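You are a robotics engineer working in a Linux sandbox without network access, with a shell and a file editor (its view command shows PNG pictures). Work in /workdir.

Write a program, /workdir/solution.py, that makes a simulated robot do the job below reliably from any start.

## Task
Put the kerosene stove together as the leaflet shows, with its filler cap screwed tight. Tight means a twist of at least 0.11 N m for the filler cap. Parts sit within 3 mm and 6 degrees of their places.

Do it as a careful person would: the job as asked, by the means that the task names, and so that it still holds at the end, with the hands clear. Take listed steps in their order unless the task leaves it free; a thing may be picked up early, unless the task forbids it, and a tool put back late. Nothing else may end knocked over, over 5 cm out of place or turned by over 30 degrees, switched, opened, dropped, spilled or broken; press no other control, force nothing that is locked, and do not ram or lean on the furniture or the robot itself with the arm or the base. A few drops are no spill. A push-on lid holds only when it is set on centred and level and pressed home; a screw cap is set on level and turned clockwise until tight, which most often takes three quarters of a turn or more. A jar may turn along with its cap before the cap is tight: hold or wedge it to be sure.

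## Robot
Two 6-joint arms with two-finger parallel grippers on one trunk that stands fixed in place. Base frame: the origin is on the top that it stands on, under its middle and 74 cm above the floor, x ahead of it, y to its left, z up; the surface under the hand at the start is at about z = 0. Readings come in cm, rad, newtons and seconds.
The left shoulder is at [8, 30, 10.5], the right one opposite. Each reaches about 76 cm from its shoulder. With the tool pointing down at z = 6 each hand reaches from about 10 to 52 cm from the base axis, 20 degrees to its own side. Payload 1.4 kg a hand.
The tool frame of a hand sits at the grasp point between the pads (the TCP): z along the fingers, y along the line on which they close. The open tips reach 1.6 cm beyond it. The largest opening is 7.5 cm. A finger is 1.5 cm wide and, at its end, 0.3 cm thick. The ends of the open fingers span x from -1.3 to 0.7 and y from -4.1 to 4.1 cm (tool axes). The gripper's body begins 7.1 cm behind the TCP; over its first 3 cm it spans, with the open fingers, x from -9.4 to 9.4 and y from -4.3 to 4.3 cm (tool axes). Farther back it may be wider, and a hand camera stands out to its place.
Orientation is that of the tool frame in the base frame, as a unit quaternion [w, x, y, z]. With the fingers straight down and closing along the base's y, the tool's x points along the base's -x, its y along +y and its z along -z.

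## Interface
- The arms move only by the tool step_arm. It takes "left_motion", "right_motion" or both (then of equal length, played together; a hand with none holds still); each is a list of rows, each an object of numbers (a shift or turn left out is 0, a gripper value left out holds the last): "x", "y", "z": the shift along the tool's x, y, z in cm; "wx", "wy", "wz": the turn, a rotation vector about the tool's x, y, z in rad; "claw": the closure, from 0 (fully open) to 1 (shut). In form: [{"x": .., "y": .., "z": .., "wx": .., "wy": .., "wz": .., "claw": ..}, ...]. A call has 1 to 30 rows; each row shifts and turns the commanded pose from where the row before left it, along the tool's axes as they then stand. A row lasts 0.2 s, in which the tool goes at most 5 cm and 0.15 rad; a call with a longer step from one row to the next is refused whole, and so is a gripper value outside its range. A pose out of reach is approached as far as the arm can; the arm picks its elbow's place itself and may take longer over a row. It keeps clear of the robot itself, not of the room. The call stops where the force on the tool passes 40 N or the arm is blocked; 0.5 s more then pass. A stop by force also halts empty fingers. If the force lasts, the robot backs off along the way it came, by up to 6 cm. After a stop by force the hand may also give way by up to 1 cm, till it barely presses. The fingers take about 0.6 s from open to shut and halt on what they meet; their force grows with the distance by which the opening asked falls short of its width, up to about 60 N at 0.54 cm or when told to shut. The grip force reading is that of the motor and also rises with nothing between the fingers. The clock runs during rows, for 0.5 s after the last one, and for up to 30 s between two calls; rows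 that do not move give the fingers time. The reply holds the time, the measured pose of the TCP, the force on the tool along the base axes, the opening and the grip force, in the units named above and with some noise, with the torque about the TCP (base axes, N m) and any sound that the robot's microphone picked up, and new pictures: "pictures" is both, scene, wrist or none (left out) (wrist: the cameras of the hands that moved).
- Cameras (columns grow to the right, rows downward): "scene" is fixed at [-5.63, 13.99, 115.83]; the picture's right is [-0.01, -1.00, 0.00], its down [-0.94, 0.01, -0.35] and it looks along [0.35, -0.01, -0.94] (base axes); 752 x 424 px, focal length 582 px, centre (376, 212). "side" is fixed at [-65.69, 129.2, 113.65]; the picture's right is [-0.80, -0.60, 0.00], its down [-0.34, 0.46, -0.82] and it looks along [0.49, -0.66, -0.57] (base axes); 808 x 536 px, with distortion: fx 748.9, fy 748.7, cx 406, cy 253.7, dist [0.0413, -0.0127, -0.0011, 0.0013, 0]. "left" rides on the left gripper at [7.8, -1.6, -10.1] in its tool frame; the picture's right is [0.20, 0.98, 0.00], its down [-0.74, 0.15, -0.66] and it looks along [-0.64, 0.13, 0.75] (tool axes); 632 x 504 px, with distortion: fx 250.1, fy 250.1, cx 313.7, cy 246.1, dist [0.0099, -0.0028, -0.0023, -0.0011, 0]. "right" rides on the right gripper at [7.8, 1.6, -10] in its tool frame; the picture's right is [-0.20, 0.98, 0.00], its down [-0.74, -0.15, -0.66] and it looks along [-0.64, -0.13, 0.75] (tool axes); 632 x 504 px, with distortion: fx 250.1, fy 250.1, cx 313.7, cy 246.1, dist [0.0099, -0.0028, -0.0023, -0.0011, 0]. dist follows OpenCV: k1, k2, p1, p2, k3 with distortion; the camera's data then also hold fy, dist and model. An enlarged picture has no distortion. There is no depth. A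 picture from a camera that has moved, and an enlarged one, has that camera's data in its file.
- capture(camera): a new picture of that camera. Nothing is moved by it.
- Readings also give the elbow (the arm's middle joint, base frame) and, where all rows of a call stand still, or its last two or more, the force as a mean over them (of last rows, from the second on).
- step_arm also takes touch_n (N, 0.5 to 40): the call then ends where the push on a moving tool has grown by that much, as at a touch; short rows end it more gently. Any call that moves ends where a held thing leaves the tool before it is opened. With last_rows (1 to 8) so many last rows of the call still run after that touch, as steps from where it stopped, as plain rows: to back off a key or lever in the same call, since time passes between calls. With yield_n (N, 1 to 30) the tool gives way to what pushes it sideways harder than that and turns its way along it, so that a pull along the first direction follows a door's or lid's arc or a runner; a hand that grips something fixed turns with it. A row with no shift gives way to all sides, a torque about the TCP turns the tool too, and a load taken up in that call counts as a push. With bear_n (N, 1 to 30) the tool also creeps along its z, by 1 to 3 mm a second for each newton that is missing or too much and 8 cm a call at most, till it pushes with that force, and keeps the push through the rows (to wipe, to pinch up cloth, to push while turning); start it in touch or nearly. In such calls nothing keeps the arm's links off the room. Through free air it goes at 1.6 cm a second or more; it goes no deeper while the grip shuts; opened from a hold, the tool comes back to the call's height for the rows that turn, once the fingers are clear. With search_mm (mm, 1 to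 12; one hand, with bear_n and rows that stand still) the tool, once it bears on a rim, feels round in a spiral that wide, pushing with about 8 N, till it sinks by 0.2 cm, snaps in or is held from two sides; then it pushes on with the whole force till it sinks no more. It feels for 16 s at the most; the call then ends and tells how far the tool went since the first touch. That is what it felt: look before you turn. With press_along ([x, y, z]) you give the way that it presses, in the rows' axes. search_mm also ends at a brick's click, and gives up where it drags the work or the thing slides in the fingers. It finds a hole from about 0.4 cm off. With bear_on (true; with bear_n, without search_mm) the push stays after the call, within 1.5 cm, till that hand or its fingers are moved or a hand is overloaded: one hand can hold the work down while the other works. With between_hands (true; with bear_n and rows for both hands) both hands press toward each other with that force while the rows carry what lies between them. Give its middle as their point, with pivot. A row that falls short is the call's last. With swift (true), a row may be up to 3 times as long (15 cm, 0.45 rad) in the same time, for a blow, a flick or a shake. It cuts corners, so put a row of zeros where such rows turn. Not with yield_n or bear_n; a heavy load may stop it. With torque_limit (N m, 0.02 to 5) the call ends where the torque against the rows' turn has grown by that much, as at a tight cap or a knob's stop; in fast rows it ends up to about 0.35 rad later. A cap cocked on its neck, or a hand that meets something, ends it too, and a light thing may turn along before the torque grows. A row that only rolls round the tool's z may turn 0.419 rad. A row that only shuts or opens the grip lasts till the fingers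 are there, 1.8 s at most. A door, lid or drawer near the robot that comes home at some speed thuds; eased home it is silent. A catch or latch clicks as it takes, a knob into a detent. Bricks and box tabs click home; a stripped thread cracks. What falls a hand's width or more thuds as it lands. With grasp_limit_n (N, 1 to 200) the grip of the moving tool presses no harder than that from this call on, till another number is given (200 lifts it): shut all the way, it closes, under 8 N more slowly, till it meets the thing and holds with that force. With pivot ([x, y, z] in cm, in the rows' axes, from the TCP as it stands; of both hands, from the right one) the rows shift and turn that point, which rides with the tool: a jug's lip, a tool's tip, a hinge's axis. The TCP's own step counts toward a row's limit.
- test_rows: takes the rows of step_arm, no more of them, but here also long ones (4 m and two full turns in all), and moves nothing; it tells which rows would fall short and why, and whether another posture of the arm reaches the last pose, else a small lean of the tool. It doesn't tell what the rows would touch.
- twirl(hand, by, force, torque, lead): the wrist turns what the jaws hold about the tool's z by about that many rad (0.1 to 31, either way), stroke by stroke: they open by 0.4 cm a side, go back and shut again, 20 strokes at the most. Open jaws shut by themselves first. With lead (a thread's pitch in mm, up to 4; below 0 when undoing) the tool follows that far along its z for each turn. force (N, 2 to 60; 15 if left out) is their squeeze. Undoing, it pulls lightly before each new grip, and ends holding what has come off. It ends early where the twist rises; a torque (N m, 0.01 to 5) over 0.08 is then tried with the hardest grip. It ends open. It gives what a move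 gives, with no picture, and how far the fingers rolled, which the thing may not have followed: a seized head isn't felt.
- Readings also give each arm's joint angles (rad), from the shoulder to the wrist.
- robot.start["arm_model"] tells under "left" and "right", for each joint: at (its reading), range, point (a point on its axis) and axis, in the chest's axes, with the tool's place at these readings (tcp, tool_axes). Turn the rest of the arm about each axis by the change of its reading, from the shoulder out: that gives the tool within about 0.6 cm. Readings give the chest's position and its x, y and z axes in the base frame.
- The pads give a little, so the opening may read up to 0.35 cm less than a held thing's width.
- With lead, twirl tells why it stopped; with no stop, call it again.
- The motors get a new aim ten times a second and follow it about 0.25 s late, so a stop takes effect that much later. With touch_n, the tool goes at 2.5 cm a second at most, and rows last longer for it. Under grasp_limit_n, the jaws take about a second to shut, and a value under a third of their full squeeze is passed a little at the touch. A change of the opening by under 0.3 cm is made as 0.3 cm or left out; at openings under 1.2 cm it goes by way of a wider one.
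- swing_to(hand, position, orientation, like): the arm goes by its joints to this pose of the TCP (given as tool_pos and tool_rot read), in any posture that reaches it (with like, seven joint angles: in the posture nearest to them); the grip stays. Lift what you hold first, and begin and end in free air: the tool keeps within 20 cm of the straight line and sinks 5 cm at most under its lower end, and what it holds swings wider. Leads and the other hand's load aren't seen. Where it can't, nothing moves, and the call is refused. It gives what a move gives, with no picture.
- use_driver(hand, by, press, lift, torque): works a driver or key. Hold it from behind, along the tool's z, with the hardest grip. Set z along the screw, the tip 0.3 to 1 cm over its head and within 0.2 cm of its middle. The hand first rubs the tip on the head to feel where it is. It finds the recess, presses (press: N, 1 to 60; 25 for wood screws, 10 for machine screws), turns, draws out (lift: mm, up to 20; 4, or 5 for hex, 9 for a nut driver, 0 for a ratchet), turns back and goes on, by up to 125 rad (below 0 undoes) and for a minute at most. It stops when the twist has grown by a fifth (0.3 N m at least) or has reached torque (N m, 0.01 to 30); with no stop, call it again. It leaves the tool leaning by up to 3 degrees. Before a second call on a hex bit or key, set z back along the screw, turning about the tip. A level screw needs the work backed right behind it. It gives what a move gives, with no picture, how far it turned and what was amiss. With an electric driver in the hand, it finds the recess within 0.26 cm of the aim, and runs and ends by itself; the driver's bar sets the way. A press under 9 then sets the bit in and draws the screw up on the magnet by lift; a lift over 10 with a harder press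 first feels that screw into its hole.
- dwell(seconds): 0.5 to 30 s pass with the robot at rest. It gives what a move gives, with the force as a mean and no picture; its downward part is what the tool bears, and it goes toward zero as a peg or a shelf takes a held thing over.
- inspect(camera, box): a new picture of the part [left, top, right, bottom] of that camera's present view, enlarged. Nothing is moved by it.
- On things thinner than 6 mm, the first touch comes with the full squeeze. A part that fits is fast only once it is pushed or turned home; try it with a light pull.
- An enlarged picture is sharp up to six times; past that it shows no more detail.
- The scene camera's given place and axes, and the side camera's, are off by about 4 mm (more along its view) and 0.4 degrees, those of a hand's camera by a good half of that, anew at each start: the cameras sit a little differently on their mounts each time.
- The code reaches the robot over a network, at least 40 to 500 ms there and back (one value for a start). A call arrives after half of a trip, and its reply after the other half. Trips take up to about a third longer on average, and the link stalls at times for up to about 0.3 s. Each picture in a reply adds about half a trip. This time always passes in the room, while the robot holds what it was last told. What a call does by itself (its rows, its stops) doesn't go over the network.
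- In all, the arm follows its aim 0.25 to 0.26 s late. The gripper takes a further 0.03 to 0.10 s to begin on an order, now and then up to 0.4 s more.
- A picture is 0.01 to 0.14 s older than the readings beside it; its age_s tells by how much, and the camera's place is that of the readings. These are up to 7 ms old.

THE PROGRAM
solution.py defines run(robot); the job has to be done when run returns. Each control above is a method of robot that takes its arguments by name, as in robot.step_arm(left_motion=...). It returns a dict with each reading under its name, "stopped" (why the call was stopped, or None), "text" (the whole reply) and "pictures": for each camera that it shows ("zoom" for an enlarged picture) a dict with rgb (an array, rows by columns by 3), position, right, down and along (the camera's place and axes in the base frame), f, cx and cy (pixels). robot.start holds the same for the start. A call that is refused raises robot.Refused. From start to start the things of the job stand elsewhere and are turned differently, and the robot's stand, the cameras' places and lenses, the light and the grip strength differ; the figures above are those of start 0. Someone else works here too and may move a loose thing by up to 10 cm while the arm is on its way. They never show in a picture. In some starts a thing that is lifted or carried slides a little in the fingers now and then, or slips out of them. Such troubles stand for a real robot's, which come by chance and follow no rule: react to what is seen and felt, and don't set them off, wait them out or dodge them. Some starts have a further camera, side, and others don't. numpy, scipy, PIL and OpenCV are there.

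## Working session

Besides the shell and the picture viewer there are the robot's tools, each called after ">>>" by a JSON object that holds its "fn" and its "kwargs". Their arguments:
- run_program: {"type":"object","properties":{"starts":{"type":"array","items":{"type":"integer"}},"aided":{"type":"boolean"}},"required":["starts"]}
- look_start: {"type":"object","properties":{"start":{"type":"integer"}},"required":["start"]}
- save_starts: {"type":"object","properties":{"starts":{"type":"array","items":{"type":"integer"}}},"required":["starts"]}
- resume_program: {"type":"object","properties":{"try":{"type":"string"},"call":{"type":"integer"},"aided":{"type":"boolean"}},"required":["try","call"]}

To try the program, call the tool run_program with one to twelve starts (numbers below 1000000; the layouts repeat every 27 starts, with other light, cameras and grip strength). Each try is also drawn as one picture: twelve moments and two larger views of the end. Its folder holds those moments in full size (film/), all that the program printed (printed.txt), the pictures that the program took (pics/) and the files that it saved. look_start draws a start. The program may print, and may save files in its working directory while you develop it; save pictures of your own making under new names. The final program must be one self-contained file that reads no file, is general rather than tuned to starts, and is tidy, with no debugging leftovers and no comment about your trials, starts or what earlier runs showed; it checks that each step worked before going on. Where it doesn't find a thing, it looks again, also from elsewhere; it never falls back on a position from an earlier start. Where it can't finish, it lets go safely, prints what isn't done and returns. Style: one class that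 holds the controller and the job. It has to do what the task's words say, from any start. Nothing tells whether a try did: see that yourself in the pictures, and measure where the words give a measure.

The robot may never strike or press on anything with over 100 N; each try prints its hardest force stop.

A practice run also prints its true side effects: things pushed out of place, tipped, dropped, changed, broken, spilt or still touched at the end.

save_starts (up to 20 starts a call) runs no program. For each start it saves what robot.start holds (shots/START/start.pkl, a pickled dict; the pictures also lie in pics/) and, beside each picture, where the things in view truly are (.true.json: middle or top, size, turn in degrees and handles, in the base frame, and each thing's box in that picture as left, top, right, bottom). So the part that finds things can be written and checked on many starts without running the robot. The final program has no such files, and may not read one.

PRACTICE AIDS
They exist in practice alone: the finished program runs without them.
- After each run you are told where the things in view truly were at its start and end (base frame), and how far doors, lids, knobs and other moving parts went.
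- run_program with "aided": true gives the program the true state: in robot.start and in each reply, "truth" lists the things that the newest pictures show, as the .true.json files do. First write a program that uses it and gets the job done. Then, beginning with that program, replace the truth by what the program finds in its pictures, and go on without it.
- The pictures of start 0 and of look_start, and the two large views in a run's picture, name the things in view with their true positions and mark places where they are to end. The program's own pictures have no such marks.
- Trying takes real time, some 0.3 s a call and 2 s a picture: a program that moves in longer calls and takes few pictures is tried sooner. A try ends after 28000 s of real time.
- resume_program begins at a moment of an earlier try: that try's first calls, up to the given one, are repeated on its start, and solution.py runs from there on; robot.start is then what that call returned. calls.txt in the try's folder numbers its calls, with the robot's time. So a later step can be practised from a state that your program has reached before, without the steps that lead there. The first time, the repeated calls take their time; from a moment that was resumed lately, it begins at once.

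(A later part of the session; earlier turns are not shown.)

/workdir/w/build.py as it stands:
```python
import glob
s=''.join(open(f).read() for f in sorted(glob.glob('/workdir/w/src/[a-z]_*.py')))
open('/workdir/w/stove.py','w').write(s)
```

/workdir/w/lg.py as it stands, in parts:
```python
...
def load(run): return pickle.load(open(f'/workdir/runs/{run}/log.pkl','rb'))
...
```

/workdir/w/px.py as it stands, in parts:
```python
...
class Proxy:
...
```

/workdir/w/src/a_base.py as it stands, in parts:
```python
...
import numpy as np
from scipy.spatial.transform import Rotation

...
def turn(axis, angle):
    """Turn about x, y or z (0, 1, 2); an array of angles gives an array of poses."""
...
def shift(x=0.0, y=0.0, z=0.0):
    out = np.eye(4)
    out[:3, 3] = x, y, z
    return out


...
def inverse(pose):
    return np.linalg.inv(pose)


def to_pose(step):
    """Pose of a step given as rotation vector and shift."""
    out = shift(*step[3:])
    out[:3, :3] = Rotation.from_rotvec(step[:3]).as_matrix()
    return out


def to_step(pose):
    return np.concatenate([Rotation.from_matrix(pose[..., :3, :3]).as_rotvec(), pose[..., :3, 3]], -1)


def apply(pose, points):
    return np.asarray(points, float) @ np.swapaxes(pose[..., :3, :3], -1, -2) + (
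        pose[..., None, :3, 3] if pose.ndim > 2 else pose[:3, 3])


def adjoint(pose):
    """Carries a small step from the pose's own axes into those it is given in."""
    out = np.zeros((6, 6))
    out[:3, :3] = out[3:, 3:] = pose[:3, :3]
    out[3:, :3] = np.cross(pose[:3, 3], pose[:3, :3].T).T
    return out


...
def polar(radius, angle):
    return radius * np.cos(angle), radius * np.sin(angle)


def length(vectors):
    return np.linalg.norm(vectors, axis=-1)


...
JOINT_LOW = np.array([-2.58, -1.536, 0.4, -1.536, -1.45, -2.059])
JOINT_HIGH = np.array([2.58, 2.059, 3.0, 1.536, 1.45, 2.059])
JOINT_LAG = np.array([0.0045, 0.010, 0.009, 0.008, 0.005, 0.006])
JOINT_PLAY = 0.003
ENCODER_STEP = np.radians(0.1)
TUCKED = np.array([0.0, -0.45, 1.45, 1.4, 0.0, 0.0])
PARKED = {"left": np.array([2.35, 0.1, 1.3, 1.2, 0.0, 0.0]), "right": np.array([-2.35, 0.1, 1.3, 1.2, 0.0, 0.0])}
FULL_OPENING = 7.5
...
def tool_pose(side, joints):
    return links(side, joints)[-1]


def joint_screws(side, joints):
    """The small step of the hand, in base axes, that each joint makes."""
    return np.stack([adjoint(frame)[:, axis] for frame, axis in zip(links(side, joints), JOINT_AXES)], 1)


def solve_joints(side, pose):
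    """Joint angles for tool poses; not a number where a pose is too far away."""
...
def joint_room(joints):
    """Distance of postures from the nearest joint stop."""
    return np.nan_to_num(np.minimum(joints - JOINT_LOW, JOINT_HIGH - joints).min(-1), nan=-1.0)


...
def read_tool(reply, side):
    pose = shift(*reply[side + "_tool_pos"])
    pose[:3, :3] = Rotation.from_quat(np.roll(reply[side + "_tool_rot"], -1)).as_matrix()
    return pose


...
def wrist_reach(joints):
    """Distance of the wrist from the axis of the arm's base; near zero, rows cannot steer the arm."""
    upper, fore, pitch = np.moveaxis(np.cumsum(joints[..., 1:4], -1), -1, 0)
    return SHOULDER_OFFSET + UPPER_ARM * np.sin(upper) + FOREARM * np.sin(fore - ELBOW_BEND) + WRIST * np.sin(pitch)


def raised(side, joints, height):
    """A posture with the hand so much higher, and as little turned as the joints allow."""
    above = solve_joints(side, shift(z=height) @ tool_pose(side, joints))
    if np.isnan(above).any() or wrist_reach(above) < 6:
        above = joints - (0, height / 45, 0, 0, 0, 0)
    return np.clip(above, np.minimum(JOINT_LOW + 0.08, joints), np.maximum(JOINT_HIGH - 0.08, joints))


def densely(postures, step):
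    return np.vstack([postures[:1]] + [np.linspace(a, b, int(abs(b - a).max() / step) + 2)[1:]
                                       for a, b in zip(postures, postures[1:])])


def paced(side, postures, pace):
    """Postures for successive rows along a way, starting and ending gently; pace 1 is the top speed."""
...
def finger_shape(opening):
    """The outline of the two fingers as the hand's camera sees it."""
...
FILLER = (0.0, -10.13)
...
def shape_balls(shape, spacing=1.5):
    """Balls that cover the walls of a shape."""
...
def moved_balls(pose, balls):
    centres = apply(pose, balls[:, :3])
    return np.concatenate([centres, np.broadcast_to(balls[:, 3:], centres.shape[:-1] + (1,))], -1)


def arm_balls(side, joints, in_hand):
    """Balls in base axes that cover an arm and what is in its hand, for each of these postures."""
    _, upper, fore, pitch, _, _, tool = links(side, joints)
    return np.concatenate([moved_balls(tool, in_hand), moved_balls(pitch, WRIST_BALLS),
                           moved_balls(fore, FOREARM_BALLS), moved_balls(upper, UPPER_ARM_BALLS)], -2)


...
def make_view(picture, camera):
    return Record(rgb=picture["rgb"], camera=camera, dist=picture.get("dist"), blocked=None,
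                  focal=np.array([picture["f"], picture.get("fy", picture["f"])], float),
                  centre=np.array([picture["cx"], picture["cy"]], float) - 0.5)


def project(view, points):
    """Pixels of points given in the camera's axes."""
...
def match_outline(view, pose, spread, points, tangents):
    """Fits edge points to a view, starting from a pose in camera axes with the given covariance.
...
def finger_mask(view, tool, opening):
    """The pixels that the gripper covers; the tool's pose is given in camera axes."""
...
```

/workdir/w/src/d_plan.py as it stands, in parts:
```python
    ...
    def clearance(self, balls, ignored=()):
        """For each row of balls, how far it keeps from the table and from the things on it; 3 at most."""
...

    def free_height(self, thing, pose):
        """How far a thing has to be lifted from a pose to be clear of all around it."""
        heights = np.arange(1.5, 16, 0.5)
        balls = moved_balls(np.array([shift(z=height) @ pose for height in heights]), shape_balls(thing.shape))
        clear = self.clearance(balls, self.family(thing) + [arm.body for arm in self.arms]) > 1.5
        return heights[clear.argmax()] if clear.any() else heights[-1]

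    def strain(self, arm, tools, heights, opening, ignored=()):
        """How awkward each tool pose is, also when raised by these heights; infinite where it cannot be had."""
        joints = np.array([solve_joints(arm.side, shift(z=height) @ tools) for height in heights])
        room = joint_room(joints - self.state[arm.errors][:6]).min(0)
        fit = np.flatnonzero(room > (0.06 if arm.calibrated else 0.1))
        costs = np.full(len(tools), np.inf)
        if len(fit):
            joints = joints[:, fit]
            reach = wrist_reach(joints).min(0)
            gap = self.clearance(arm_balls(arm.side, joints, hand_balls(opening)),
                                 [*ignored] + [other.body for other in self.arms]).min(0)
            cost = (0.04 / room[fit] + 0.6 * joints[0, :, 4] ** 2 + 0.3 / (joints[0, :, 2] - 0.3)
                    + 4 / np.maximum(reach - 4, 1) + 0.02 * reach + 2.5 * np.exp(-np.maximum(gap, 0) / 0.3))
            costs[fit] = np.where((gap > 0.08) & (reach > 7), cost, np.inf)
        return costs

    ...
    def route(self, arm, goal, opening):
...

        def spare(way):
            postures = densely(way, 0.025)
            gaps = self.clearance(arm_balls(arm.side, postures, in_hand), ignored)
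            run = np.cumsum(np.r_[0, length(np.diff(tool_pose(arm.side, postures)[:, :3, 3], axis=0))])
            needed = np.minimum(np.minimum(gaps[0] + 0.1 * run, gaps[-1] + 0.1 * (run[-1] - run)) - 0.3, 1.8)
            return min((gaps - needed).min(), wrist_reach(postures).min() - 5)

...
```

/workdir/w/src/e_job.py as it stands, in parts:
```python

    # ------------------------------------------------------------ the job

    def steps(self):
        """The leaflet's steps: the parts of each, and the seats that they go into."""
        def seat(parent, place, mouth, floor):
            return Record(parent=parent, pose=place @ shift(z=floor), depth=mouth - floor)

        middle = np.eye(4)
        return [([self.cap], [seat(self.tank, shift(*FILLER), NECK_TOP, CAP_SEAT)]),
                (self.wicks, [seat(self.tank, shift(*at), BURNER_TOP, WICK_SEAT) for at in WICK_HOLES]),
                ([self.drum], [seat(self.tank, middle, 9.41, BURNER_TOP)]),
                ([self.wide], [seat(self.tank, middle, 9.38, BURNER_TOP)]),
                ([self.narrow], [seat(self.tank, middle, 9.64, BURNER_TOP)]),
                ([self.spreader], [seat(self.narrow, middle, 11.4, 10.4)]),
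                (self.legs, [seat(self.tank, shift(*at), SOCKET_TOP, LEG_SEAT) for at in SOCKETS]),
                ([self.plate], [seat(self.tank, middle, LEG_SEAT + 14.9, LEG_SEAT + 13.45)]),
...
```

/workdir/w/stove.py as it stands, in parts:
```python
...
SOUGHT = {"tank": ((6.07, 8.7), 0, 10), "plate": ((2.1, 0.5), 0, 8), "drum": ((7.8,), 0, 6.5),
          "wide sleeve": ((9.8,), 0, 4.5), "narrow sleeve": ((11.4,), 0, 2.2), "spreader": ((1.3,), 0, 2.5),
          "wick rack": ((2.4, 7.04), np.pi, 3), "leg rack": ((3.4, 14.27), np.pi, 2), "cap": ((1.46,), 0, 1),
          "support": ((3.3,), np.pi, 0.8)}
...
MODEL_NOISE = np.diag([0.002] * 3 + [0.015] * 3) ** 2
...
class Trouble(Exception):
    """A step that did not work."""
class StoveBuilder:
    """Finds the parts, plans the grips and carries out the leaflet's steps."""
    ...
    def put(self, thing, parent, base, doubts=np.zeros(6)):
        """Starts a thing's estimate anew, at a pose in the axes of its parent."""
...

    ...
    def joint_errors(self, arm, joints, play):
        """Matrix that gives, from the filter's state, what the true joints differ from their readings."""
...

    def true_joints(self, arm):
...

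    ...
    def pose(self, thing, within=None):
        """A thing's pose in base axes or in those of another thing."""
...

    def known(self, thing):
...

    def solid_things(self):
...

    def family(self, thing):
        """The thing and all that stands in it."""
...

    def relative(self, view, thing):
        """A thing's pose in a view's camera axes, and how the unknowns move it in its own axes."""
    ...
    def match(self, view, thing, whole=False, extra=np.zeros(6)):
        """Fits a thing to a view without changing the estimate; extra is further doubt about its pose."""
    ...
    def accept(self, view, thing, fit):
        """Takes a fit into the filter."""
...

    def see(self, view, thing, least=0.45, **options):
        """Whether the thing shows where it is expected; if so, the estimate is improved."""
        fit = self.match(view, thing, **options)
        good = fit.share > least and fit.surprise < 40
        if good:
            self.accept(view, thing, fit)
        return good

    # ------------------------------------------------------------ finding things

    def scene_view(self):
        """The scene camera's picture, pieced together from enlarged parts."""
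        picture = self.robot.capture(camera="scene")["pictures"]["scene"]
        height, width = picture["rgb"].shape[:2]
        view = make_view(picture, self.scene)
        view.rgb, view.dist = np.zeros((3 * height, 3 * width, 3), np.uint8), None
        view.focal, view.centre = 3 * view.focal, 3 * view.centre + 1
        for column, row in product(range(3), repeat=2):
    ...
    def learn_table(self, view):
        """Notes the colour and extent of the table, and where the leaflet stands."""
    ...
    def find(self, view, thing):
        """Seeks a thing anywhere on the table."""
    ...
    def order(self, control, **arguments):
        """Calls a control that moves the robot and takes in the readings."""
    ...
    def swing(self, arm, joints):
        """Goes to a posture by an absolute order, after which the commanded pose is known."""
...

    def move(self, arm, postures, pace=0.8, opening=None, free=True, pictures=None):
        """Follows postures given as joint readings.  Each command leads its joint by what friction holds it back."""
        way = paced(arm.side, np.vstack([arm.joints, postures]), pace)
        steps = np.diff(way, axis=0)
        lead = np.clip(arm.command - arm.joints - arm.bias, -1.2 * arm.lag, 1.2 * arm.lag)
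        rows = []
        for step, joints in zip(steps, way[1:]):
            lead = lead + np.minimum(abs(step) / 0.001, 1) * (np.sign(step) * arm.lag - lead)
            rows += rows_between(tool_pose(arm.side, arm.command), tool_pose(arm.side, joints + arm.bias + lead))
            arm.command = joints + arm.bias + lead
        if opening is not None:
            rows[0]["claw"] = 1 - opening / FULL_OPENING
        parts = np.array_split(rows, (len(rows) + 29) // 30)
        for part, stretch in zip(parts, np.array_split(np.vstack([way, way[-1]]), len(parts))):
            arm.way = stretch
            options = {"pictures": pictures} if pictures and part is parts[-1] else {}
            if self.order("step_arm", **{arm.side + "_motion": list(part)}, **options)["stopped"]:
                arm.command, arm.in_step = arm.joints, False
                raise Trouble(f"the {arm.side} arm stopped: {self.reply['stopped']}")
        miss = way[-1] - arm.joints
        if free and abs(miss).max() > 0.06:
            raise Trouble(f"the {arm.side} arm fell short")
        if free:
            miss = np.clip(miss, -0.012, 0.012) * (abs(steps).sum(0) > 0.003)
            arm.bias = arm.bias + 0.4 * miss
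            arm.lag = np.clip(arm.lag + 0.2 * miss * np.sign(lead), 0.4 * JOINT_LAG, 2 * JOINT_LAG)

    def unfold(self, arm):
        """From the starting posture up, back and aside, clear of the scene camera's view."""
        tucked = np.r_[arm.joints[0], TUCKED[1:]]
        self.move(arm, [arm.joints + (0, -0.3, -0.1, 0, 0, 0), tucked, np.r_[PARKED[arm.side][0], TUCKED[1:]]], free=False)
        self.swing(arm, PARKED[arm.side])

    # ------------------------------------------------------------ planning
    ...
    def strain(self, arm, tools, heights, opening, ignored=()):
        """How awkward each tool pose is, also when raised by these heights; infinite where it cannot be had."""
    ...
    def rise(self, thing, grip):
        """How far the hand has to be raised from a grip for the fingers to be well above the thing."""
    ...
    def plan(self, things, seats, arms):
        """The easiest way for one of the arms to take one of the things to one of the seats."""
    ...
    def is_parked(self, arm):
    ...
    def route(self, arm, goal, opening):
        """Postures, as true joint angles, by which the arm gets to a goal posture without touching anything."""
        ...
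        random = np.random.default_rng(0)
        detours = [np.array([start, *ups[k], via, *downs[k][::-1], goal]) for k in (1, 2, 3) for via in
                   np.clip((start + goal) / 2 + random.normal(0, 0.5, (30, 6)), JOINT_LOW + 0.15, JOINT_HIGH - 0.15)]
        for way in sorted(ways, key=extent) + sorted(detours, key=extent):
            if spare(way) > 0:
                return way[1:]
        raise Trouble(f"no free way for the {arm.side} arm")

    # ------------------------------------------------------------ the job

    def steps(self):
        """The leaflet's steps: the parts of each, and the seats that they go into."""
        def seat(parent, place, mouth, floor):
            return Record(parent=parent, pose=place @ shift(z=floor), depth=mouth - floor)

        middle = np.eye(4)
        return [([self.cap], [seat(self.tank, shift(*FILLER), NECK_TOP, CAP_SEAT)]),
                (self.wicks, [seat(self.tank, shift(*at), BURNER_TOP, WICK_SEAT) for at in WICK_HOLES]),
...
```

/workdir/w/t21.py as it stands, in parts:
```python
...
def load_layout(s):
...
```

```bash
cd /workdir/w; python3 - <<'E'
s=open('src/d_plan.py').read()
i=s.index('        def spare(way):')
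s=s[:i]+'''        ends = np.array([start, goal])
        end_gaps = self.clearance(arm_balls(arm.side, ends, in_hand), ignored)

        def is_clear(postures):
            away = length(tool_pose(arm.side, postures)[:, None, :3, 3] - tool_pose(arm.side, ends)[:, :3, 3])
            needed = np.minimum((end_gaps - 0.3 + 0.1 * away).min(1), 1.8)
            return (self.clearance(arm_balls(arm.side, postures, in_hand), ignored) > needed) & (wrist_reach(postures) > 5)

        random = np.random.default_rng(0)
        stops = [raised(arm.side, end, height) for end in ends for height in (2, 4, 7, 11, 15, 20, 26)]
        stops += [np.r_[end[0], TUCKED[1:4], other[4:]] for end in ends for other in ends]
        stops += list(np.clip(start + random.random((80, 1)) * (goal - start) + random.normal(0, 0.3, (80, 6))
                              - (0, 0.3, 0.2, 0, 0, 0), JOINT_LOW + 0.12, JOINT_HIGH - 0.12))
        stops = np.vstack([ends, np.array(stops)[is_clear(np.array(stops))]])
        lengths = length((stops[:, None] - stops) * (1.5, 1.5, 1.5, 1, 1, 0.6)) + 0.2
        checked = set()
        for _ in range(250):
            following = dijkstra(lengths, indices=1, return_predecessors=True)[1]
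            if following[0] < 0:
                break
            way = [0]
            while way[-1] != 1:
                way.append(following[way[-1]])
            for leg in sorted(set(zip(way, way[1:])) - checked):
                if not is_clear(densely(stops[list(leg)], 0.025)).all():
                    lengths[leg] = lengths[leg[::-1]] = np.inf
                    break
                checked.add(leg)
            else:
                return stops[way[1:]]
        raise Trouble(f"no free way for the {arm.side} arm")
'''
i=s.index('    def free_height'); j=s.index('    def strain')
s=s[:i]+'''    def free_height(self, thing, pose):
        """How far a thing has to be lifted from a pose to be clear of all around it and free to go sideways."""
        ignored, balls = self.family(thing) + [arm.body for arm in self.arms], shape_balls(thing.shape, 2.0)
        aside = np.array([np.eye(4)] + [shift(*polar(far, k * np.pi / 2)) for far in (1.7, 3.4) for k in range(4)])
        for height in np.arange(1.5, 16, 1.0):
            gaps = self.clearance(moved_balls(aside @ shift(z=height) @ pose, balls), ignored)
            if gaps[0] > 1.25 and gaps[1:].reshape(2, 4).min(0).max() > 0.9:
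                break
        return height

'''+s[j:]
open('src/d_plan.py','w').write(s)
s=open('src/a_base.py').read().replace("from scipy.spatial.transform","from scipy.sparse.csgraph import dijkstra\nfrom scipy.spatial.transform")
open('src/a_base.py','w').write(s)
E
python3 build.py; python3 - <<'E'
from dbg import *
for z in (11,12.5,14.5):
  for back in (0,1):
    print(z,back,[(r,float(np.round(joint_room(solve_joints('left',shift(6+r,30,z)@turn(2,back*1.57)@turn(1,np.pi))),2))) for r in range(16,54,4)])
b=pickle.load(open('lay/9.pkl','rb')); print(apply(b.pose(b.tank),(*FILLER,0)),b.pose(b.cap)[:2,3])
E
(python3 t21.py 0 1 2 3 4 5 6 7 8 9 > o1.txt & python3 t21.py 10 11 12 13 14 15 19 21 23 > o2.txt; wait); cat o1.txt o2.txt | sed 's/(0\.\([0-9]\))/.\1/g; s/wick:.*drum/drum/'
```

```text
11 0 [(16, 0.24), (20, 0.27), (24, 0.28), (28, 0.26), (32, 0.21), (36, 0.14), (40, 0.01), (44, -1.0), (48, -1.0), (52, -1.0)]
11 1 [(16, 0.19), (20, 0.25), (24, 0.27), (28, 0.28), (32, 0.26), (36, 0.22), (40, 0.14), (44, 0.02), (48, -1.0), (52, -1.0)]
12.5 0 [(16, 0.18), (20, 0.21), (24, 0.22), (28, 0.2), (32, 0.15), (36, 0.08), (40, -0.07), (44, -1.0), (48, -1.0), (52, -1.0)]
12.5 1 [(16, 0.13), (20, 0.19), (24, 0.21), (28, 0.22), (32, 0.2), (36, 0.16), (40, 0.08), (44, -0.06), (48, -1.0), (52, -1.0)]
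14.5 0 [(16, 0.11), (20, 0.13), (24, 0.14), (28, 0.12), (32, 0.07), (36, -0.02), (40, -0.2), (44, -1.0), (48, -1.0), (52, -1.0)]
14.5 1 [(16, 0.06), (20, 0.11), (24, 0.13), (28, 0.14), (32, 0.12), (36, 0.07), (40, -0.01), (44, -0.18), (48, -1.0), (52, -1.0)]
[49.886 32.726 -0.038] [16.759 46.779]
0 13s/3s cap: l4.0 drum: l2.7 wide: r4.8 narr: l3.7 spre: l3.7 leg: l2.5 l2.5 l3.7 plat: l3.5 supp: l3.7 l4.7 NONE
1 13s/5s cap: l3.0 drum: l2.5 wide: NONE narr: l2.7 spre: l3.5 leg: l2.5 l2.5 l3.8 plat: l3.5 supp: l2.7 l3.7 l4.8
2 15s/7s cap: r3.0 drum: r2.5 wide: r2.7 narr: r2.8 spre: r3.5 leg: r2.7 r2.7 r3.7 plat: r3.5 supp: r5.7 r6.7 NONE
3 14s/5s cap: l3.0 drum: l2.7 wide: l3.8 narr: l2.8 spre: l3.7 leg: l2.5 l2.7 l3.8 plat: l3.5 supp: l2.7 l4.7 l5.7
4 14s/5s cap: l3.0 drum: l2.7 wide: r4.8 narr: l3.8 spre: l3.5 leg: l2.5 l3.5 l5.5NOWAYh plat: l3.5 supp: l2.7 l3.7 l5.7
5 15s/6s cap: r3.0 drum: r2.5 wide: r3.7 narr: r2.8 spre: r3.5 leg: r2.5 r2.7 r2.7 plat: r3.5 supp: r3.7 r3.8 r5.7
6 11s/4s cap: r4.0 drum: r2.5 wide: r3.7 narr: r2.8 spre: r3.7 leg: r2.7 r3.8 r3.8 plat: l4.7 supp: l3.7 r4.8 NONE
7 13s/5s cap: r3.0 drum: r2.5 wide: r3.7 narr: NONE spre: r3.5 leg: r2.7 r2.7 r3.8 plat: r3.5 supp: NONE NONE NONE
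8 16s/4s cap: l3.0 drum: l2.5 wide: NONE narr: l2.7 spre: l3.5 leg: l2.5 l2.5 l3.7 plat: l2.5 supp: l3.7 l3.7 l5.7
9 13s/3s cap: NONE drum: l2.5 wide: l2.7 narr: l2.8 spre: l3.5 leg: l2.5 l2.7 l2.7 plat: l3.5 supp: l3.7 l4.7 NONE
10 12s/4s cap: r3.0 drum: r2.5 wide: r2.7 narr: r2.8 spre: r3.7 leg: r2.7 r2.8 r3.8 plat: r3.7 supp: r2.7 r3.7 NONE
11 14s/5s cap: l3.0 drum: l2.7 wide: r4.8 narr: l3.8 spre: l3.5 leg: l2.5 l2.5 l2.7 plat: l3.5 supp: l3.7 l5.7 l3.8
12 14s/5s cap: l3.0 drum: l2.5 wide: l3.8 narr: NONE spre: l3.5 leg: l2.5 l2.5 l3.7 plat: l3.5 supp: l3.7 l3.7 l3.8
13 11s/3s cap: r4.0 drum: r2.5 wide: r2.7 narr: r2.8 spre: r3.7 leg: r2.7 r2.8 r3.8 plat: l4.7 supp: l3.7 l7.8 NONE
14 14s/4s cap: l3.0 drum: l2.7 wide: l3.7 narr: l2.8 spre: l4.8 leg: l2.5 l2.7 l2.7 plat: l3.5 supp: l3.7 l6.7 NONE
15 13s/3s cap: l3.0 drum: r2.7 wide: r3.7 narr: NONE spre: r3.7 leg: r3.8 l3.5 l3.7 plat: l3.5 supp: l3.7 l4.8 l5.7
19 20s/6s cap: l3.0 drum: l2.7 wide: l3.7 narr: r3.8 spre: r3.7 leg: l3.7 l2.7 l2.7 plat: l3.7 supp: l3.7 l3.8 l6.8
21 15s/5s cap: l3.0 drum: l2.5 wide: l3.7 narr: l2.7 spre: l3.5 leg: l2.5 l2.5 l2.7 plat: l3.5 supp: l5.7 l5.7 NONE
23 14s/4s cap: l3.0 drum: l2.7 wide: l3.7 narr: l3.8 spre: l3.7 leg: l2.7 l2.7 l3.8 plat: l4.8 supp: l3.7 l3.8 NONE
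```

```bash
cd /workdir/w; python3 - <<'E'
s=open('src/c_motion.py').read()
s=s.replace('''    def move(self, arm, postures, pace=0.8, opening=None, free=True, pictures=None):
        """Follows postures given as joint readings.  Each command leads its joint by what friction holds it back."""
        way = paced(arm.side, np.vstack([arm.joints, postures]), pace)
        steps = np.diff(way, axis=0)
''','''    def move(self, arm, stretches, pace=0.85, opening=None, free=True, **options):
        """Follows lists of postures, given as joint readings, and slows down at the end of each list.

        Each command leads its joint by what friction holds it back.  Moves in free air improve that lead.
        """
        way = arm.joints[None]
        for postures in stretches:
            way = np.vstack([way, paced(arm.side, np.vstack([way[-1], postures]), pace)[1:]])
        steps = np.diff(way, axis=0)
''').replace('''            options = {"pictures": pictures} if pictures and part is parts[-1] else {}
''','').replace('''        self.move(arm, [arm.joints + (0, -0.3, -0.1, 0, 0, 0), tucked, np.r_[PARKED[arm.side][0], TUCKED[1:]]], free=False)
        self.swing(arm, PARKED[arm.side])
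''','''        self.move(arm, [[arm.joints + (0, -0.3, -0.1, 0, 0, 0), tucked, np.r_[PARKED[arm.side][0], TUCKED[1:]]]], free=False)
        self.swing(arm, PARKED[arm.side])

    def readings_for(self, arm, postures):
        """The joint readings at which the arm, going by these true postures, has them."""
        play, last, readings = arm.play, self.true_joints(arm), []
        for joints in postures:
            play = np.where(abs(joints - last) > 2e-4, np.sign(last - joints), play)
            readings.append(joints - self.joint_errors(arm, joints - self.state[arm.errors][:6], play) @ self.state)
            last = joints
        return np.clip(readings, JOINT_LOW + 0.02, JOINT_HIGH - 0.02)

    def travel(self, arm, goal, opening=None):
        """Goes to a true posture by a free way, and meanwhile sets the opening."""
        if np.isnan(goal).any():
            raise Trouble(f"a place is out of the {arm.side} arm's reach")
        stops = self.route(arm, goal, max(arm.opening, opening or 0))
        self.move(arm, self.readings_for(arm, stops)[:, None], opening=opening)

    def park(self, arm):
        if not self.is_parked(arm):
            self.travel(arm, PARKED[arm.side] + self.state[arm.errors][:6])

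    def glide(self, arm, goals, pace=0.4, **options):
        """Takes the hand along straight lines to these true poses."""
        start, postures = self.pose(arm.hand), []
        for goal in goals:
            step = to_step(inverse(start) @ goal)
            count = int(length(step[3:]) + 10 * length(step[:3])) + 1
            postures += [solve_joints(arm.side, start @ to_pose(step * (k + 1) / count)) for k in range(count)]
            start = goal
        if np.isnan(postures).any():
            raise Trouble(f"a place is out of the {arm.side} arm's reach")
        self.move(arm, [self.readings_for(arm, postures)], pace, **options)

    def miss(self, thing, goal):
        """The turn and shift, in base axes, that would bring a thing to a goal pose."""
        pose = self.pose(thing)
        return np.r_[to_step(goal @ inverse(pose))[:3], goal[:3, 3] - pose[:3, 3]]

    def nudge(self, arm, thing, goal, slack, **options):
        """A small move of the hand or what it holds.  A joint that moves stops a little amiss, so few are used."""
        joints = self.true_joints(arm)
        slopes = adjoint(shift(*-self.pose(thing)[:3, 3])) @ joint_screws(arm.side, joints) / np.array(slack)[:, None]
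        wanted = self.miss(thing, goal) / slack
        best = np.inf, None
        for used in list(product((0, 1), repeat=6))[1:]:
            part = slopes * used
            change = np.linalg.solve(part.T @ part + np.eye(6) * 300, part.T @ wanted)
            cost = ((wanted - part @ change) ** 2).sum() + ((part * JOINT_SCATTER) ** 2).sum() + 300 * change @ change
            best = min(best, (cost, change), key=lambda one: one[0])
        self.move(arm, [self.readings_for(arm, [joints + best[1]])], 0.3, **options)

    def settle(self, arm, thing, goal, slack):
        """Nudges the hand or what it holds until it is at a goal pose within the slack."""
        for _ in range(5):
            self.note("  miss", self.miss(thing, goal) * 10)
            if abs(self.miss(thing, goal) / slack).max() < 1:
                return
            self.nudge(arm, thing, goal, slack)

    def set_fingers(self, arm, opening, **options):
        self.order("step_arm", **{arm.side + "_motion": [{"claw": 1 - opening / FULL_OPENING}]}, **options)
''')
open('src/c_motion.py','w').write(s)
s=open('src/a_base.py').read().replace("JOINT_PLAY = 0.003\n","JOINT_SCATTER = np.array([0.002, 0.002, 0.002, 0.0015, 0.0012, 0.0015])\nJOINT_PLAY = 0.003\n")
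open('src/a_base.py','w').write(s)

s=open('src/b_est.py').read()
s=s.replace('''    # ------------------------------------------------------------ finding things
''','''    def note(self, *words):
        print(f"[{self.robot.n if hasattr(type(self.robot), '_put') else ''}]", *[np.round(w, 2) if isinstance(w, (np.ndarray, float)) else w for w in words], flush=True)

    def hand_view(self, arm, point=None, zoom=2.0):
        """A picture from a hand's camera; enlarged around a point in base axes, if one is given."""
        if point is None:
            picture = self.robot.capture(camera=arm.side)["pictures"][arm.side]
        else:
            whole = make_view(self.robot.start["pictures"][arm.side], arm.camera)
            size = np.array(whole.rgb.shape[1::-1])
            middle = project(whole, apply(inverse(self.pose(arm.camera)), point))
            low = np.clip(middle - size / zoom / 2, 0, size - size / zoom).astype(int)
            box = [*low.tolist(), *(low + size / zoom).astype(int).tolist()]
            picture = self.robot.inspect(camera=arm.side, box=box)["pictures"]["zoom"]
        view = make_view(picture, arm.camera)
        view.blocked = finger_mask(view, self.pose(arm.hand, arm.camera), arm.opening)
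        return view

    def see_fingers(self, view, arm):
        """The fingers' outline tells how the camera sits on the hand."""
        shape = finger_shape(arm.opening)
        pose, slopes = self.relative(view, arm.hand)
        fit = match_outline(view, pose, slopes @ self.spread @ slopes.T + MODEL_NOISE, shape.points, shape.tangents)
        self.note("fingers", fit.share, fit.surprise, fit.step * 10)
        if fit.share > 0.6:
            fit.pose, fit.extra, fit.information = pose @ to_pose(fit.step), np.zeros(6), 0.2 * fit.information
            self.accept(view, arm.hand, fit)

    def unsure(self, view, thing):
        """How far off a thing may be, as seen from a camera."""
        slopes = self.relative(view, thing)[1][3:]
        return np.sqrt(np.trace(slopes @ self.spread @ slopes.T))

    def see_around(self, view):
        """Improves the estimates of all standing things near the camera that are not known well."""
        eye = self.pose(view.camera)[:3, 3]
        standing = [thing for thing in self.solid_things() if thing.kind in SOUGHT and thing.parent is None]
        for thing in sorted(standing, key=lambda one: -one.shape.radius):
            if length(self.pose(thing)[:3, 3] - eye) < 42 and self.unsure(view, thing) > 0.15:
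                self.see(view, thing, 0.55, shown=0.5, whole=thing.kind.endswith("rack"))

    # ------------------------------------------------------------ finding things
''')
s=s.replace('''    def see(self, view, thing, least=0.45, **options):
        """Whether the thing shows where it is expected; if so, the estimate is improved."""
        fit = self.match(view, thing, **options)
        good = fit.share > least and fit.surprise < 40
''','''    def see(self, view, thing, least=0.45, shown=0.0, **options):
        """Whether the thing shows where it is expected; if so, the estimate is improved."""
        fit = self.match(view, thing, **options)
        good = fit.share > least and fit.surprise < 40 and fit.shown > shown
        if fit.shown > shown: self.note("  see", thing.kind, good, f"share {fit.share:.2f} shown {fit.shown:.2f} sur {fit.surprise:.0f}", fit.step * 10)
''')
open('src/b_est.py','w').write(s)

s=open('src/e_job.py').read()
s=s.replace('''    # ------------------------------------------------------------ the job
''','''    # ------------------------------------------------------------ handling parts

    def calibrate(self, arm):
        """Looks at the tank, or else at another large thing, from several sides to learn the arm's errors."""
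        yaws = np.radians(np.arange(0, 360, 15))
        for landmark in (self.tank, self.plate, self.drum, self.wide):
            middle = shift(*self.pose(landmark)[:2, 3], max(self.pose(member)[2, 3] + member.shape.height
                                                            for member in self.family(landmark)))
            tools = np.vstack([middle @ turn(2, yaws) @ turn(1, np.pi - tilt) @ shift(1, 0, -away)
                               for tilt in (0.3, 0.5, 0.7, 0.9) for away in (9, 14, 20)])
            costs = self.strain(arm, tools, (0, -4), FULL_OPENING)
            if np.isfinite(costs).sum() > 5:
                break
        postures = solve_joints(arm.side, tools)
        for opening in (6.0, 4.0, 2.0):
            goal = postures[costs.argmin()]
            costs += 5 * np.exp(-length(np.nan_to_num(postures - goal)) ** 2 / 0.8)
            self.travel(arm, goal, opening)
            view = self.hand_view(arm)
            self.see_fingers(view, arm)
            self.see_around(view)
        arm.calibrated = True
        self.note("errors", self.state[arm.errors] * 100, self.state[arm.camera.block] * 10)

    def take(self, job):
        """Looks at a part from above, grips it and lifts it clear."""
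        arm, thing, grip = job.arm, job.thing, job.grip
        above = shift(z=self.rise(thing, grip))
        self.travel(arm, solve_joints(arm.side, above @ self.pose(thing) @ job.hold), grip.opening)
        view = self.hand_view(arm)
        self.see_around(view)
        if not self.see(view, thing, 0.35):
            raise Trouble(f"the {thing.kind} is not where it was")
        goal = self.pose(thing) @ job.hold
        self.glide(arm, [shift(z=self.rise(thing, grip) - 0.8) @ goal, goal])
        self.settle(arm, arm.hand, goal, (0.03, 0.03, 0.03, 0.1, 0.1, 0.12))
        lift = self.free_height(thing, self.pose(thing))
        astray = to_step(self.pose(thing, arm.hand) @ job.hold)
        self.set_fingers(arm, 0)
        self.note("width", arm.opening, self.reply[arm.side + "_finger_force"], "astray", astray * 10)
        if abs(arm.opening - grip.width) > 0.5 or arm.opening < 0.05:
            raise Trouble(f"the fingers missed the {thing.kind}")
        self.put(thing, arm.hand, to_pose(astray * (0, 1, 0, 1, 0, 1)) @ inverse(job.hold),
                 (0.04, 0.02, 0.06, 0.1, 0.05, 0.08) if grip.wall else (0.008, 0.015, 0.015, 0.06, 0.02, 0.06))
        arm.held = thing
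        self.glide(arm, [shift(z=lift + 0.3) @ self.pose(arm.hand)], free=False)

    def aim(self, job, zoom=False):
        """Looks at the held part and at what it goes into."""
        seat = self.pose(job.seat.parent) @ job.target
        view = self.hand_view(job.arm, apply(seat, (0, 0, job.seat.depth + 1.5)) if zoom else None)
        if not self.see(view, job.seat.parent, 0.4):
            self.note("PARENT NOT SEEN")
        if not self.see(view, job.thing, 0.35) and not self.see(view, job.thing, 0.35, extra=(0.01, 0.12, 0.01, 0.4, 0.02, 0.4)):
            self.note("HELD NOT SEEN")

    def set_in(self, job):
        """Carries the held part over its seat, lines it up and lowers it in."""
        arm, thing, seat = job.arm, job.thing, job.seat

        def target(height):
            return shift(z=height) @ self.pose(seat.parent) @ job.target

        def tool(height):
            return target(height) @ self.pose(arm.hand, thing)

        lift = max(self.free_height(thing, target(0)), seat.depth + 1.5)
        self.travel(arm, solve_joints(arm.side, tool(lift)))
        self.aim(job)
        self.glide(arm, [tool(lift - 0.5), tool(seat.depth + 0.5)])
        small = thing.shape.radius < 2.5
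        fine = 0.05 if small and thing is not self.cap else 0.1
        slack = np.array([0.015, 0.015, {"plate": 0.008, "support": 0.015}.get(thing.kind, 0.3), fine, fine, 0.25])
        for attempt in range(3):
            self.aim(job, small)
            self.settle(arm, thing, target(seat.depth + 0.4), slack)
            deep = max(seat.depth - 0.7, -0.2)
            self.nudge(arm, thing, target(deep), slack * (1.5, 1.5, 1, 1, 1, 0.6), free=False)
            self.note("dip", self.miss(thing, target(deep)) * 10, "F", self.reply[arm.side + "_force"])
            if thing is self.cap or self.miss(thing, target(seat.depth))[5] > 0.25:
                break
            self.glide(arm, [shift(z=0.5) @ self.pose(arm.hand)])
        if thing is not self.cap:
            self.glide(arm, [tool(-0.3)], 0.3, free=False)
            self.note("down", self.miss(thing, target(0)) * 10, "F", self.reply[arm.side + "_force"])

    def let_go(self, job):
        arm, thing = job.arm, job.thing
        self.set_fingers(arm, min(job.grip.width + 1.0, FULL_OPENING))
        arm.held = None
        self.put(thing, job.seat.parent, job.target, (0.02, 0.02, 0.02, 0.05, 0.05, 0.2))
        self.glide(arm, [shift(z=self.rise(thing, job.grip)) @ self.pose(arm.hand)], free=False)
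        if not arm.in_step:
            self.swing(arm, arm.joints)
        self.see(self.hand_view(arm), thing)
        self.note("seated", to_step(inverse(job.target) @ self.pose(thing, job.seat.parent)) * 10)

    def screw(self, job):
        arm = job.arm
        for _ in range(2):
            self.order("twirl", hand=arm.side, by=9, force=15, torque=0.2, lead=2)
            self.note(self.reply["text"][-600:], self.reply["stopped"], self.miss(job.thing, self.pose(job.seat.parent) @ job.target) * 10)
        arm.command, arm.in_step = arm.joints, False

    def survey(self):
        view = self.scene_view()
        if self.table is None:
            self.learn_table(view)
        for thing in self.things:
            if thing.kind in SOUGHT and not self.known(thing):
                self.find(view, thing)

    def mount(self, things, seats):
        job = self.plan([thing for thing in things if self.known(thing)], seats, self.arms)
        if np.isinf(job.cost):
            raise Trouble(f"no way to take the {things[0].kind} to its place")
        self.note("=====", job.thing.kind, job.arm.side, job.cost, "tilt", job.grip.tilt, "t", self.reply["t"])
        for arm in self.arms:
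            if arm is not job.arm:
                self.park(arm)
        if not job.arm.calibrated:
            self.calibrate(job.arm)
            return
        things.remove(job.thing)
        seats.remove(job.seat)
        self.take(job)
        self.set_in(job)
        if job.thing is self.cap:
            self.screw(job)
        self.let_go(job)

    # ------------------------------------------------------------ the job
''')
open('src/e_job.py','w').write(s)
E
python3 build.py; cat > ../solution.py <<'E'
import sys,time; sys.path.insert(0,'/workdir/w')
from stove import *
from px import Proxy
np.set_printoptions(suppress=True,linewidth=200)
def run(robot):
    so=sys.stdout; sys.stdout=open('log.txt','w')
    b=StoveBuilder(Proxy(robot))
    try:
        for a in b.arms: b.unfold(a)
        b.survey()
        for k,(things,seats) in enumerate(b.steps()):
            things=list(things); n=len(things)
            while things and (k!=1 or len(things)>5):
                b.mount(things,seats)
    except Trouble as e: print('TROUBLE',e); so.write(f'TROUBLE {e}\n')
    finally: print('cpu',time.process_time()); sys.stdout.flush(); sys.stdout=so
E
cat > sim.py <<'E'
"""A stand-in robot for dry runs: ideal joints, blank pictures."""
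from dbg import *
class Fake:
    class Refused(Exception): pass
    def __init__(s,b,start):
        s.b=b; s.start=start; s.T={h:tool_pose(h,PARKED[h]) for h in PARKED}; s.w={h:7.5 for h in PARKED}; s.t=0; s.width=1
    def r(s):
        out={'t':s.t,'stopped':None,'text':''}
        for h in s.T:
            q=solve_joints(h,s.T[h]); g=-1 if h=='left' else 1
            out[h+'_joint angles']=[g*q[0],q[1],0,q[2],q[3],g*q[4]+np.pi/2,g*q[5]]; out[h+'_grip_width']=s.w[h]; out[h+'_force']=[0,0,0]; out[h+'_finger_force']=0; out[h+'_wrist_torque']=[0,0,0]
        return out
    def step_arm(s,**k):
        for h in s.T:
            rows=k.get(h+'_motion',[]); assert len(rows)<=30
            for r in rows:
                st=np.array([r.get(x,0) for x in ('wx','wy','wz','x','y','z')],float); assert length(st[:3])<=.15 and length(st[3:])<=5
                s.T[h]=s.T[h]@to_pose(st); s.t+=.2
                if 'claw' in r: s.w[h]=7.5*(1-r['claw']) if r['claw']<1 else s.width
        s.t+=.8; return s.r()
    def swing_to(s,hand,position,orientation):
        s.T[hand]=read_tool({hand+'_tool_pos':position,hand+'_tool_rot':orientation},hand); return s.r()
    def twirl(s,**k): return s.r()
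    def capture(s,camera): return {'pictures':{camera:s.start['pictures'][camera]}}
    def inspect(s,camera,box): return {'pictures':{'zoom':s.start['pictures'][camera]}}
E
cat > t23.py <<'E'
from sim import *
from t21 import load_layout
for s in map(int,sys.argv[1:]):
    b=load_layout(s); b.robot=F=Fake(b,pickle.load(open(f'../shots/{s}/start.pkl','rb'))); b.reply=F.r()
    for a in b.arms: a.command=a.joints.copy(); a.way=a.joints[None]; a.calibrated=False
    b.see=lambda *a,**k: True; b.see_fingers=lambda *a: None
    tk=b.take
    def take(job): F.width=job.grip.width; tk(job)
    b.take=take; b.note=lambda *a: print(*a) if a[0]=='=====' else None
    for things,seats in b.steps():
        things=list(things)
        while things: b.mount(things,seats)
E
time python3 t23.py 3 2>&1 | tail -30
```

```text
===== cap left 2.851032482284467 tilt 0 t 0
===== cap left 2.1510324822844673 tilt 0 t 13.599999999999989
===== wick tube left 2.184464257699468 tilt 0.5 t 32.99999999999995
===== wick tube left 2.3110409586852363 tilt 0.5 t 59.00000000000008
===== wick tube left 2.350183604864787 tilt 0.5 t 81.80000000000018
===== wick tube left 2.3795799498708323 tilt 0.65 t 101.0000000000003
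===== wick tube left 2.4127567746459526 tilt 0.65 t 122.00000000000041
===== wick tube left 2.2920456323423233 tilt 0.65 t 148.0000000000001
===== wick tube left 2.49332622786124 tilt 0.65 t 172.9999999999996
===== wick tube left 2.5671213957808927 tilt 0.65 t 197.9999999999991
===== drum left 2.177216780248121 tilt 0.65 t 221.99999999999858
===== wide sleeve left 3.3906927387304657 tilt 0.85 t 245.79999999999814
===== narrow sleeve left 1.9584928671889512 tilt 0.85 t 266.1999999999976
===== spreader left 2.8500400327628173 tilt 0.65 t 290.79999999999706
===== leg left 1.8592897613860766 tilt 0.5 t 313.3999999999966
===== leg left 2.0780013097580037 tilt 0.65 t 333.39999999999617
===== leg left 2.616208184116539 tilt 0.85 t 354.3999999999956
===== plate left 2.7975917168870374 tilt 0.5 t 376.399999999995
===== support left 2.4954525561084155 tilt 0.65 t 397.5999999999945
===== support left 4.011445101018684 tilt 0.65 t 417.79999999999393
===== support left 5.181163364424399 tilt 0.65 t 440.5999999999934
real	0m14.749s
user	0m14.583s
sys	0m0.111s
```

>>> {"fn": "run_program", "kwargs": {"starts": [3,5,11]}}

```text
start 3: the program ran to its end; ended at 238 s after 113 calls; force stops 0; side effects: none; picture: runs/011_start3/film.png
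truly, at the start (base frame, cm): stove tank middle [40.9, 19.7, 5.2], turned -82.0 degrees; wick tube middle [22.7, -7.0, 4.0], turned -94.0 degrees; wick tube middle [22.4, -10.6, 4.0], turned -94.0 degrees; wick tube middle [22.2, -14.2, 4.0], turned -94.0 degrees; wick tube middle [21.9, -17.8, 4.0], turned -94.0 degrees; wick tube middle [27.1, -7.4, 4.0], turned -94.0 degrees; wick tube middle [26.8, -11.0, 4.0], turned -94.0 degrees; wick tube middle [26.6, -14.5, 4.0], turned -94.0 degrees; wick tube middle [26.3, -18.1, 4.0], turned -94.0 degrees; draught drum middle [42.6, -8.7, 3.9], turned -11.0 degrees; wide burner sleeve middle [27.6, -28.8, 4.9], turned 82.0 degrees; narrow burner sleeve middle [10.8, -3.8, 5.7], turned 166.0 degrees; flame spreader middle [21.4, 4.5, 1.5], turned -79.0 degrees; stove leg middle [23.0, 46.4, 8.3], turned -90.0 degrees; stove leg middle [23.0, 42.4, 8.3], turned -90.0 degrees; stove leg middle [23.0, 38.4, 8.3], turned -90.0 degrees
truly, at the end (base frame, cm): stove tank middle [40.8, 19.7, 5.2], turned -81.0 degrees; wick tube middle [45.0, 18.7, 9.4], turned -53.0 degrees; wick tube middle [44.5, 21.9, 9.4], turned -21.0 degrees; wick tube middle [22.2, -14.1, 4.0], turned -95.0 degrees; wick tube middle [21.9, -17.7, 4.0], turned -95.0 degrees; wick tube middle [43.0, 16.1, 9.4], turned -67.0 degrees; wick tube middle [26.9, -10.9, 4.0], turned -95.0 degrees; wick tube middle [26.6, -14.5, 4.0], turned -95.0 degrees; wick tube middle [26.3, -18.1, 4.0], turned -95.0 degrees; draught drum middle [39.1, -9.3, 3.9], turned -11.0 degrees; wide burner sleeve middle [27.6, -28.8, 4.9], turned 82.0 degrees; narrow burner sleeve middle [10.8, -3.8, 5.7], turned 166.0 degrees; flame spreader middle [21.4, 4.5, 1.5], turned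 -79.0 degrees; stove leg middle [23.0, 46.4, 8.3], turned -90.0 degrees; stove leg middle [23.0, 42.4, 8.3], turned -90.0 degrees; stove leg middle [23.0, 38.4, 8.3], turned -90.0 degrees
TROUBLE the left arm stopped: stopped in row 5 (left hand): the held thing left the tool; the commanded pose is now the measured one

start 5: the program ran to its end; ended at 266 s after 154 calls; force stops 0; side effects: stove spreader is still touched; picture: runs/011_start5/film.png
truly, at the start (base frame, cm): stove tank middle [33.2, -25.5, 5.2], turned 178.0 degrees; wick tube middle [22.2, -50.7, 4.0], turned -104.0 degrees; wick tube middle [21.3, -54.2, 4.0], turned -104.0 degrees; wick tube middle [20.4, -57.7, 4.0], turned -104.0 degrees; wick tube middle [19.6, -61.2, 4.0], turned -104.0 degrees; wick tube middle [26.4, -51.7, 4.0], turned -104.0 degrees; wick tube middle [25.6, -55.2, 4.0], turned -104.0 degrees; wick tube middle [24.7, -58.7, 4.0], turned -104.0 degrees; wick tube middle [23.8, -62.2, 4.0], turned -104.0 degrees; draught drum middle [45.2, -52.9, 3.9], turned -82.0 degrees; wide burner sleeve middle [35.1, -75.7, 4.9], turned -98.0 degrees; narrow burner sleeve middle [50.6, -27.8, 5.7], turned 88.0 degrees; flame spreader middle [11.5, -16.7, 1.5], turned -84.0 degrees; stove leg middle [23.4, 2.6, 8.3], turned -85.0 degrees; stove leg middle [23.7, -1.4, 8.3], turned -85.0 degrees; stove leg middle [24.0, -5.3, 8.3], turned -85.0 degrees
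truly, at the end (base frame, cm): stove tank middle [33.2, -25.4, 5.2], turned 178.0 degrees; wick tube middle [37.2, -24.0, 9.4], turned -32.0 degrees; wick tube middle [37.0, -27.2, 9.4], turned -62.0 degrees; wick tube middle [20.4, -57.6, 4.0], turned -104.0 degrees; wick tube middle [19.6, -61.1, 4.0], turned -104.0 degrees; wick tube middle [34.9, -21.5, 9.4], turned -17.0 degrees; wick tube middle [25.6, -55.2, 4.0], turned -104.0 degrees; wick tube middle [24.7, -58.7, 4.0], turned -104.0 degrees; wick tube middle [23.8, -62.2, 4.0], turned -104.0 degrees; draught drum middle [33.2, -25.4, 12.7], turned -69.0 degrees; wide burner sleeve middle [33.2, -25.4, 13.7], turned -25.0 degrees; narrow burner sleeve middle [33.3, -25.4, 14.5], turned 57.0 degrees; flame spreader middle [34.3, -25.0, 22.9], turned -70.0 degrees; stove leg middle [23.4, 2.6, 8.3], turned -85.0 degrees; stove leg middle [23.7, -1.4, 8.3], turned -85.0 degrees; stove leg middle [24.0, -5.3, 8.3], turned -85.0 degrees
TROUBLE the right arm fell short

start 11: the program ran to its end; ended at 303 s after 132 calls; force stops 0; side effects: stove outer is still touched; picture: runs/011_start11/film.png
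truly, at the start (base frame, cm): stove tank middle [35.1, 14.6, 5.2], turned -86.0 degrees; wick tube middle [14.9, -10.9, 4.0], turned -98.0 degrees; wick tube middle [14.4, -14.5, 4.0], turned -98.0 degrees; wick tube middle [13.8, -18.0, 4.0], turned -98.0 degrees; wick tube middle [13.3, -21.6, 4.0], turned -98.0 degrees; wick tube middle [19.2, -11.6, 4.0], turned -98.0 degrees; wick tube middle [18.7, -15.1, 4.0], turned -98.0 degrees; wick tube middle [18.2, -18.7, 4.0], turned -98.0 degrees; wick tube middle [17.7, -22.3, 4.0], turned -98.0 degrees; draught drum middle [45.9, -9.7, 3.9], turned -88.0 degrees; wide burner sleeve middle [34.2, -32.3, 4.9], turned -6.0 degrees; narrow burner sleeve middle [29.3, -4.1, 5.7], turned 169.0 degrees; flame spreader middle [10.6, -0.5, 1.5], turned 93.0 degrees; stove leg middle [20.7, 47.9, 8.3], turned -100.0 degrees; stove leg middle [20.0, 44.0, 8.3], turned -100.0 degrees; stove leg middle [19.3, 40.0, 8.3], turned -100.0 degrees
truly, at the end (base frame, cm): stove tank middle [35.1, 14.6, 5.2], turned -86.0 degrees; wick tube middle [39.1, 13.2, 9.4], turned -39.0 degrees; wick tube middle [38.9, 16.5, 9.4], turned -10.0 degrees; wick tube middle [13.9, -18.0, 4.0], turned -100.0 degrees; wick tube middle [13.3, -21.5, 4.0], turned -100.0 degrees; wick tube middle [37.1, 10.8, 9.3], turned -89.0 degrees; wick tube middle [18.8, -15.1, 4.0], turned -100.0 degrees; wick tube middle [18.3, -18.7, 4.0], turned -100.0 degrees; wick tube middle [17.7, -22.3, 4.0], turned -100.0 degrees; draught drum middle [35.0, 14.8, 12.7], turned -86.0 degrees; wide burner sleeve middle [34.3, 16.1, 17.4], turned 66.0 degrees; narrow burner sleeve middle [29.3, -4.1, 5.7], turned 169.0 degrees; flame spreader middle [10.6, -0.5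, 1.5], turned 93.0 degrees; stove leg middle [20.7, 47.9, 8.3], turned -100.0 degrees; stove leg middle [20.0, 44.0, 8.3], turned -100.0 degrees; stove leg middle [19.3, 40.0, 8.3], turned -100.0 degrees
TROUBLE the right arm fell short
```

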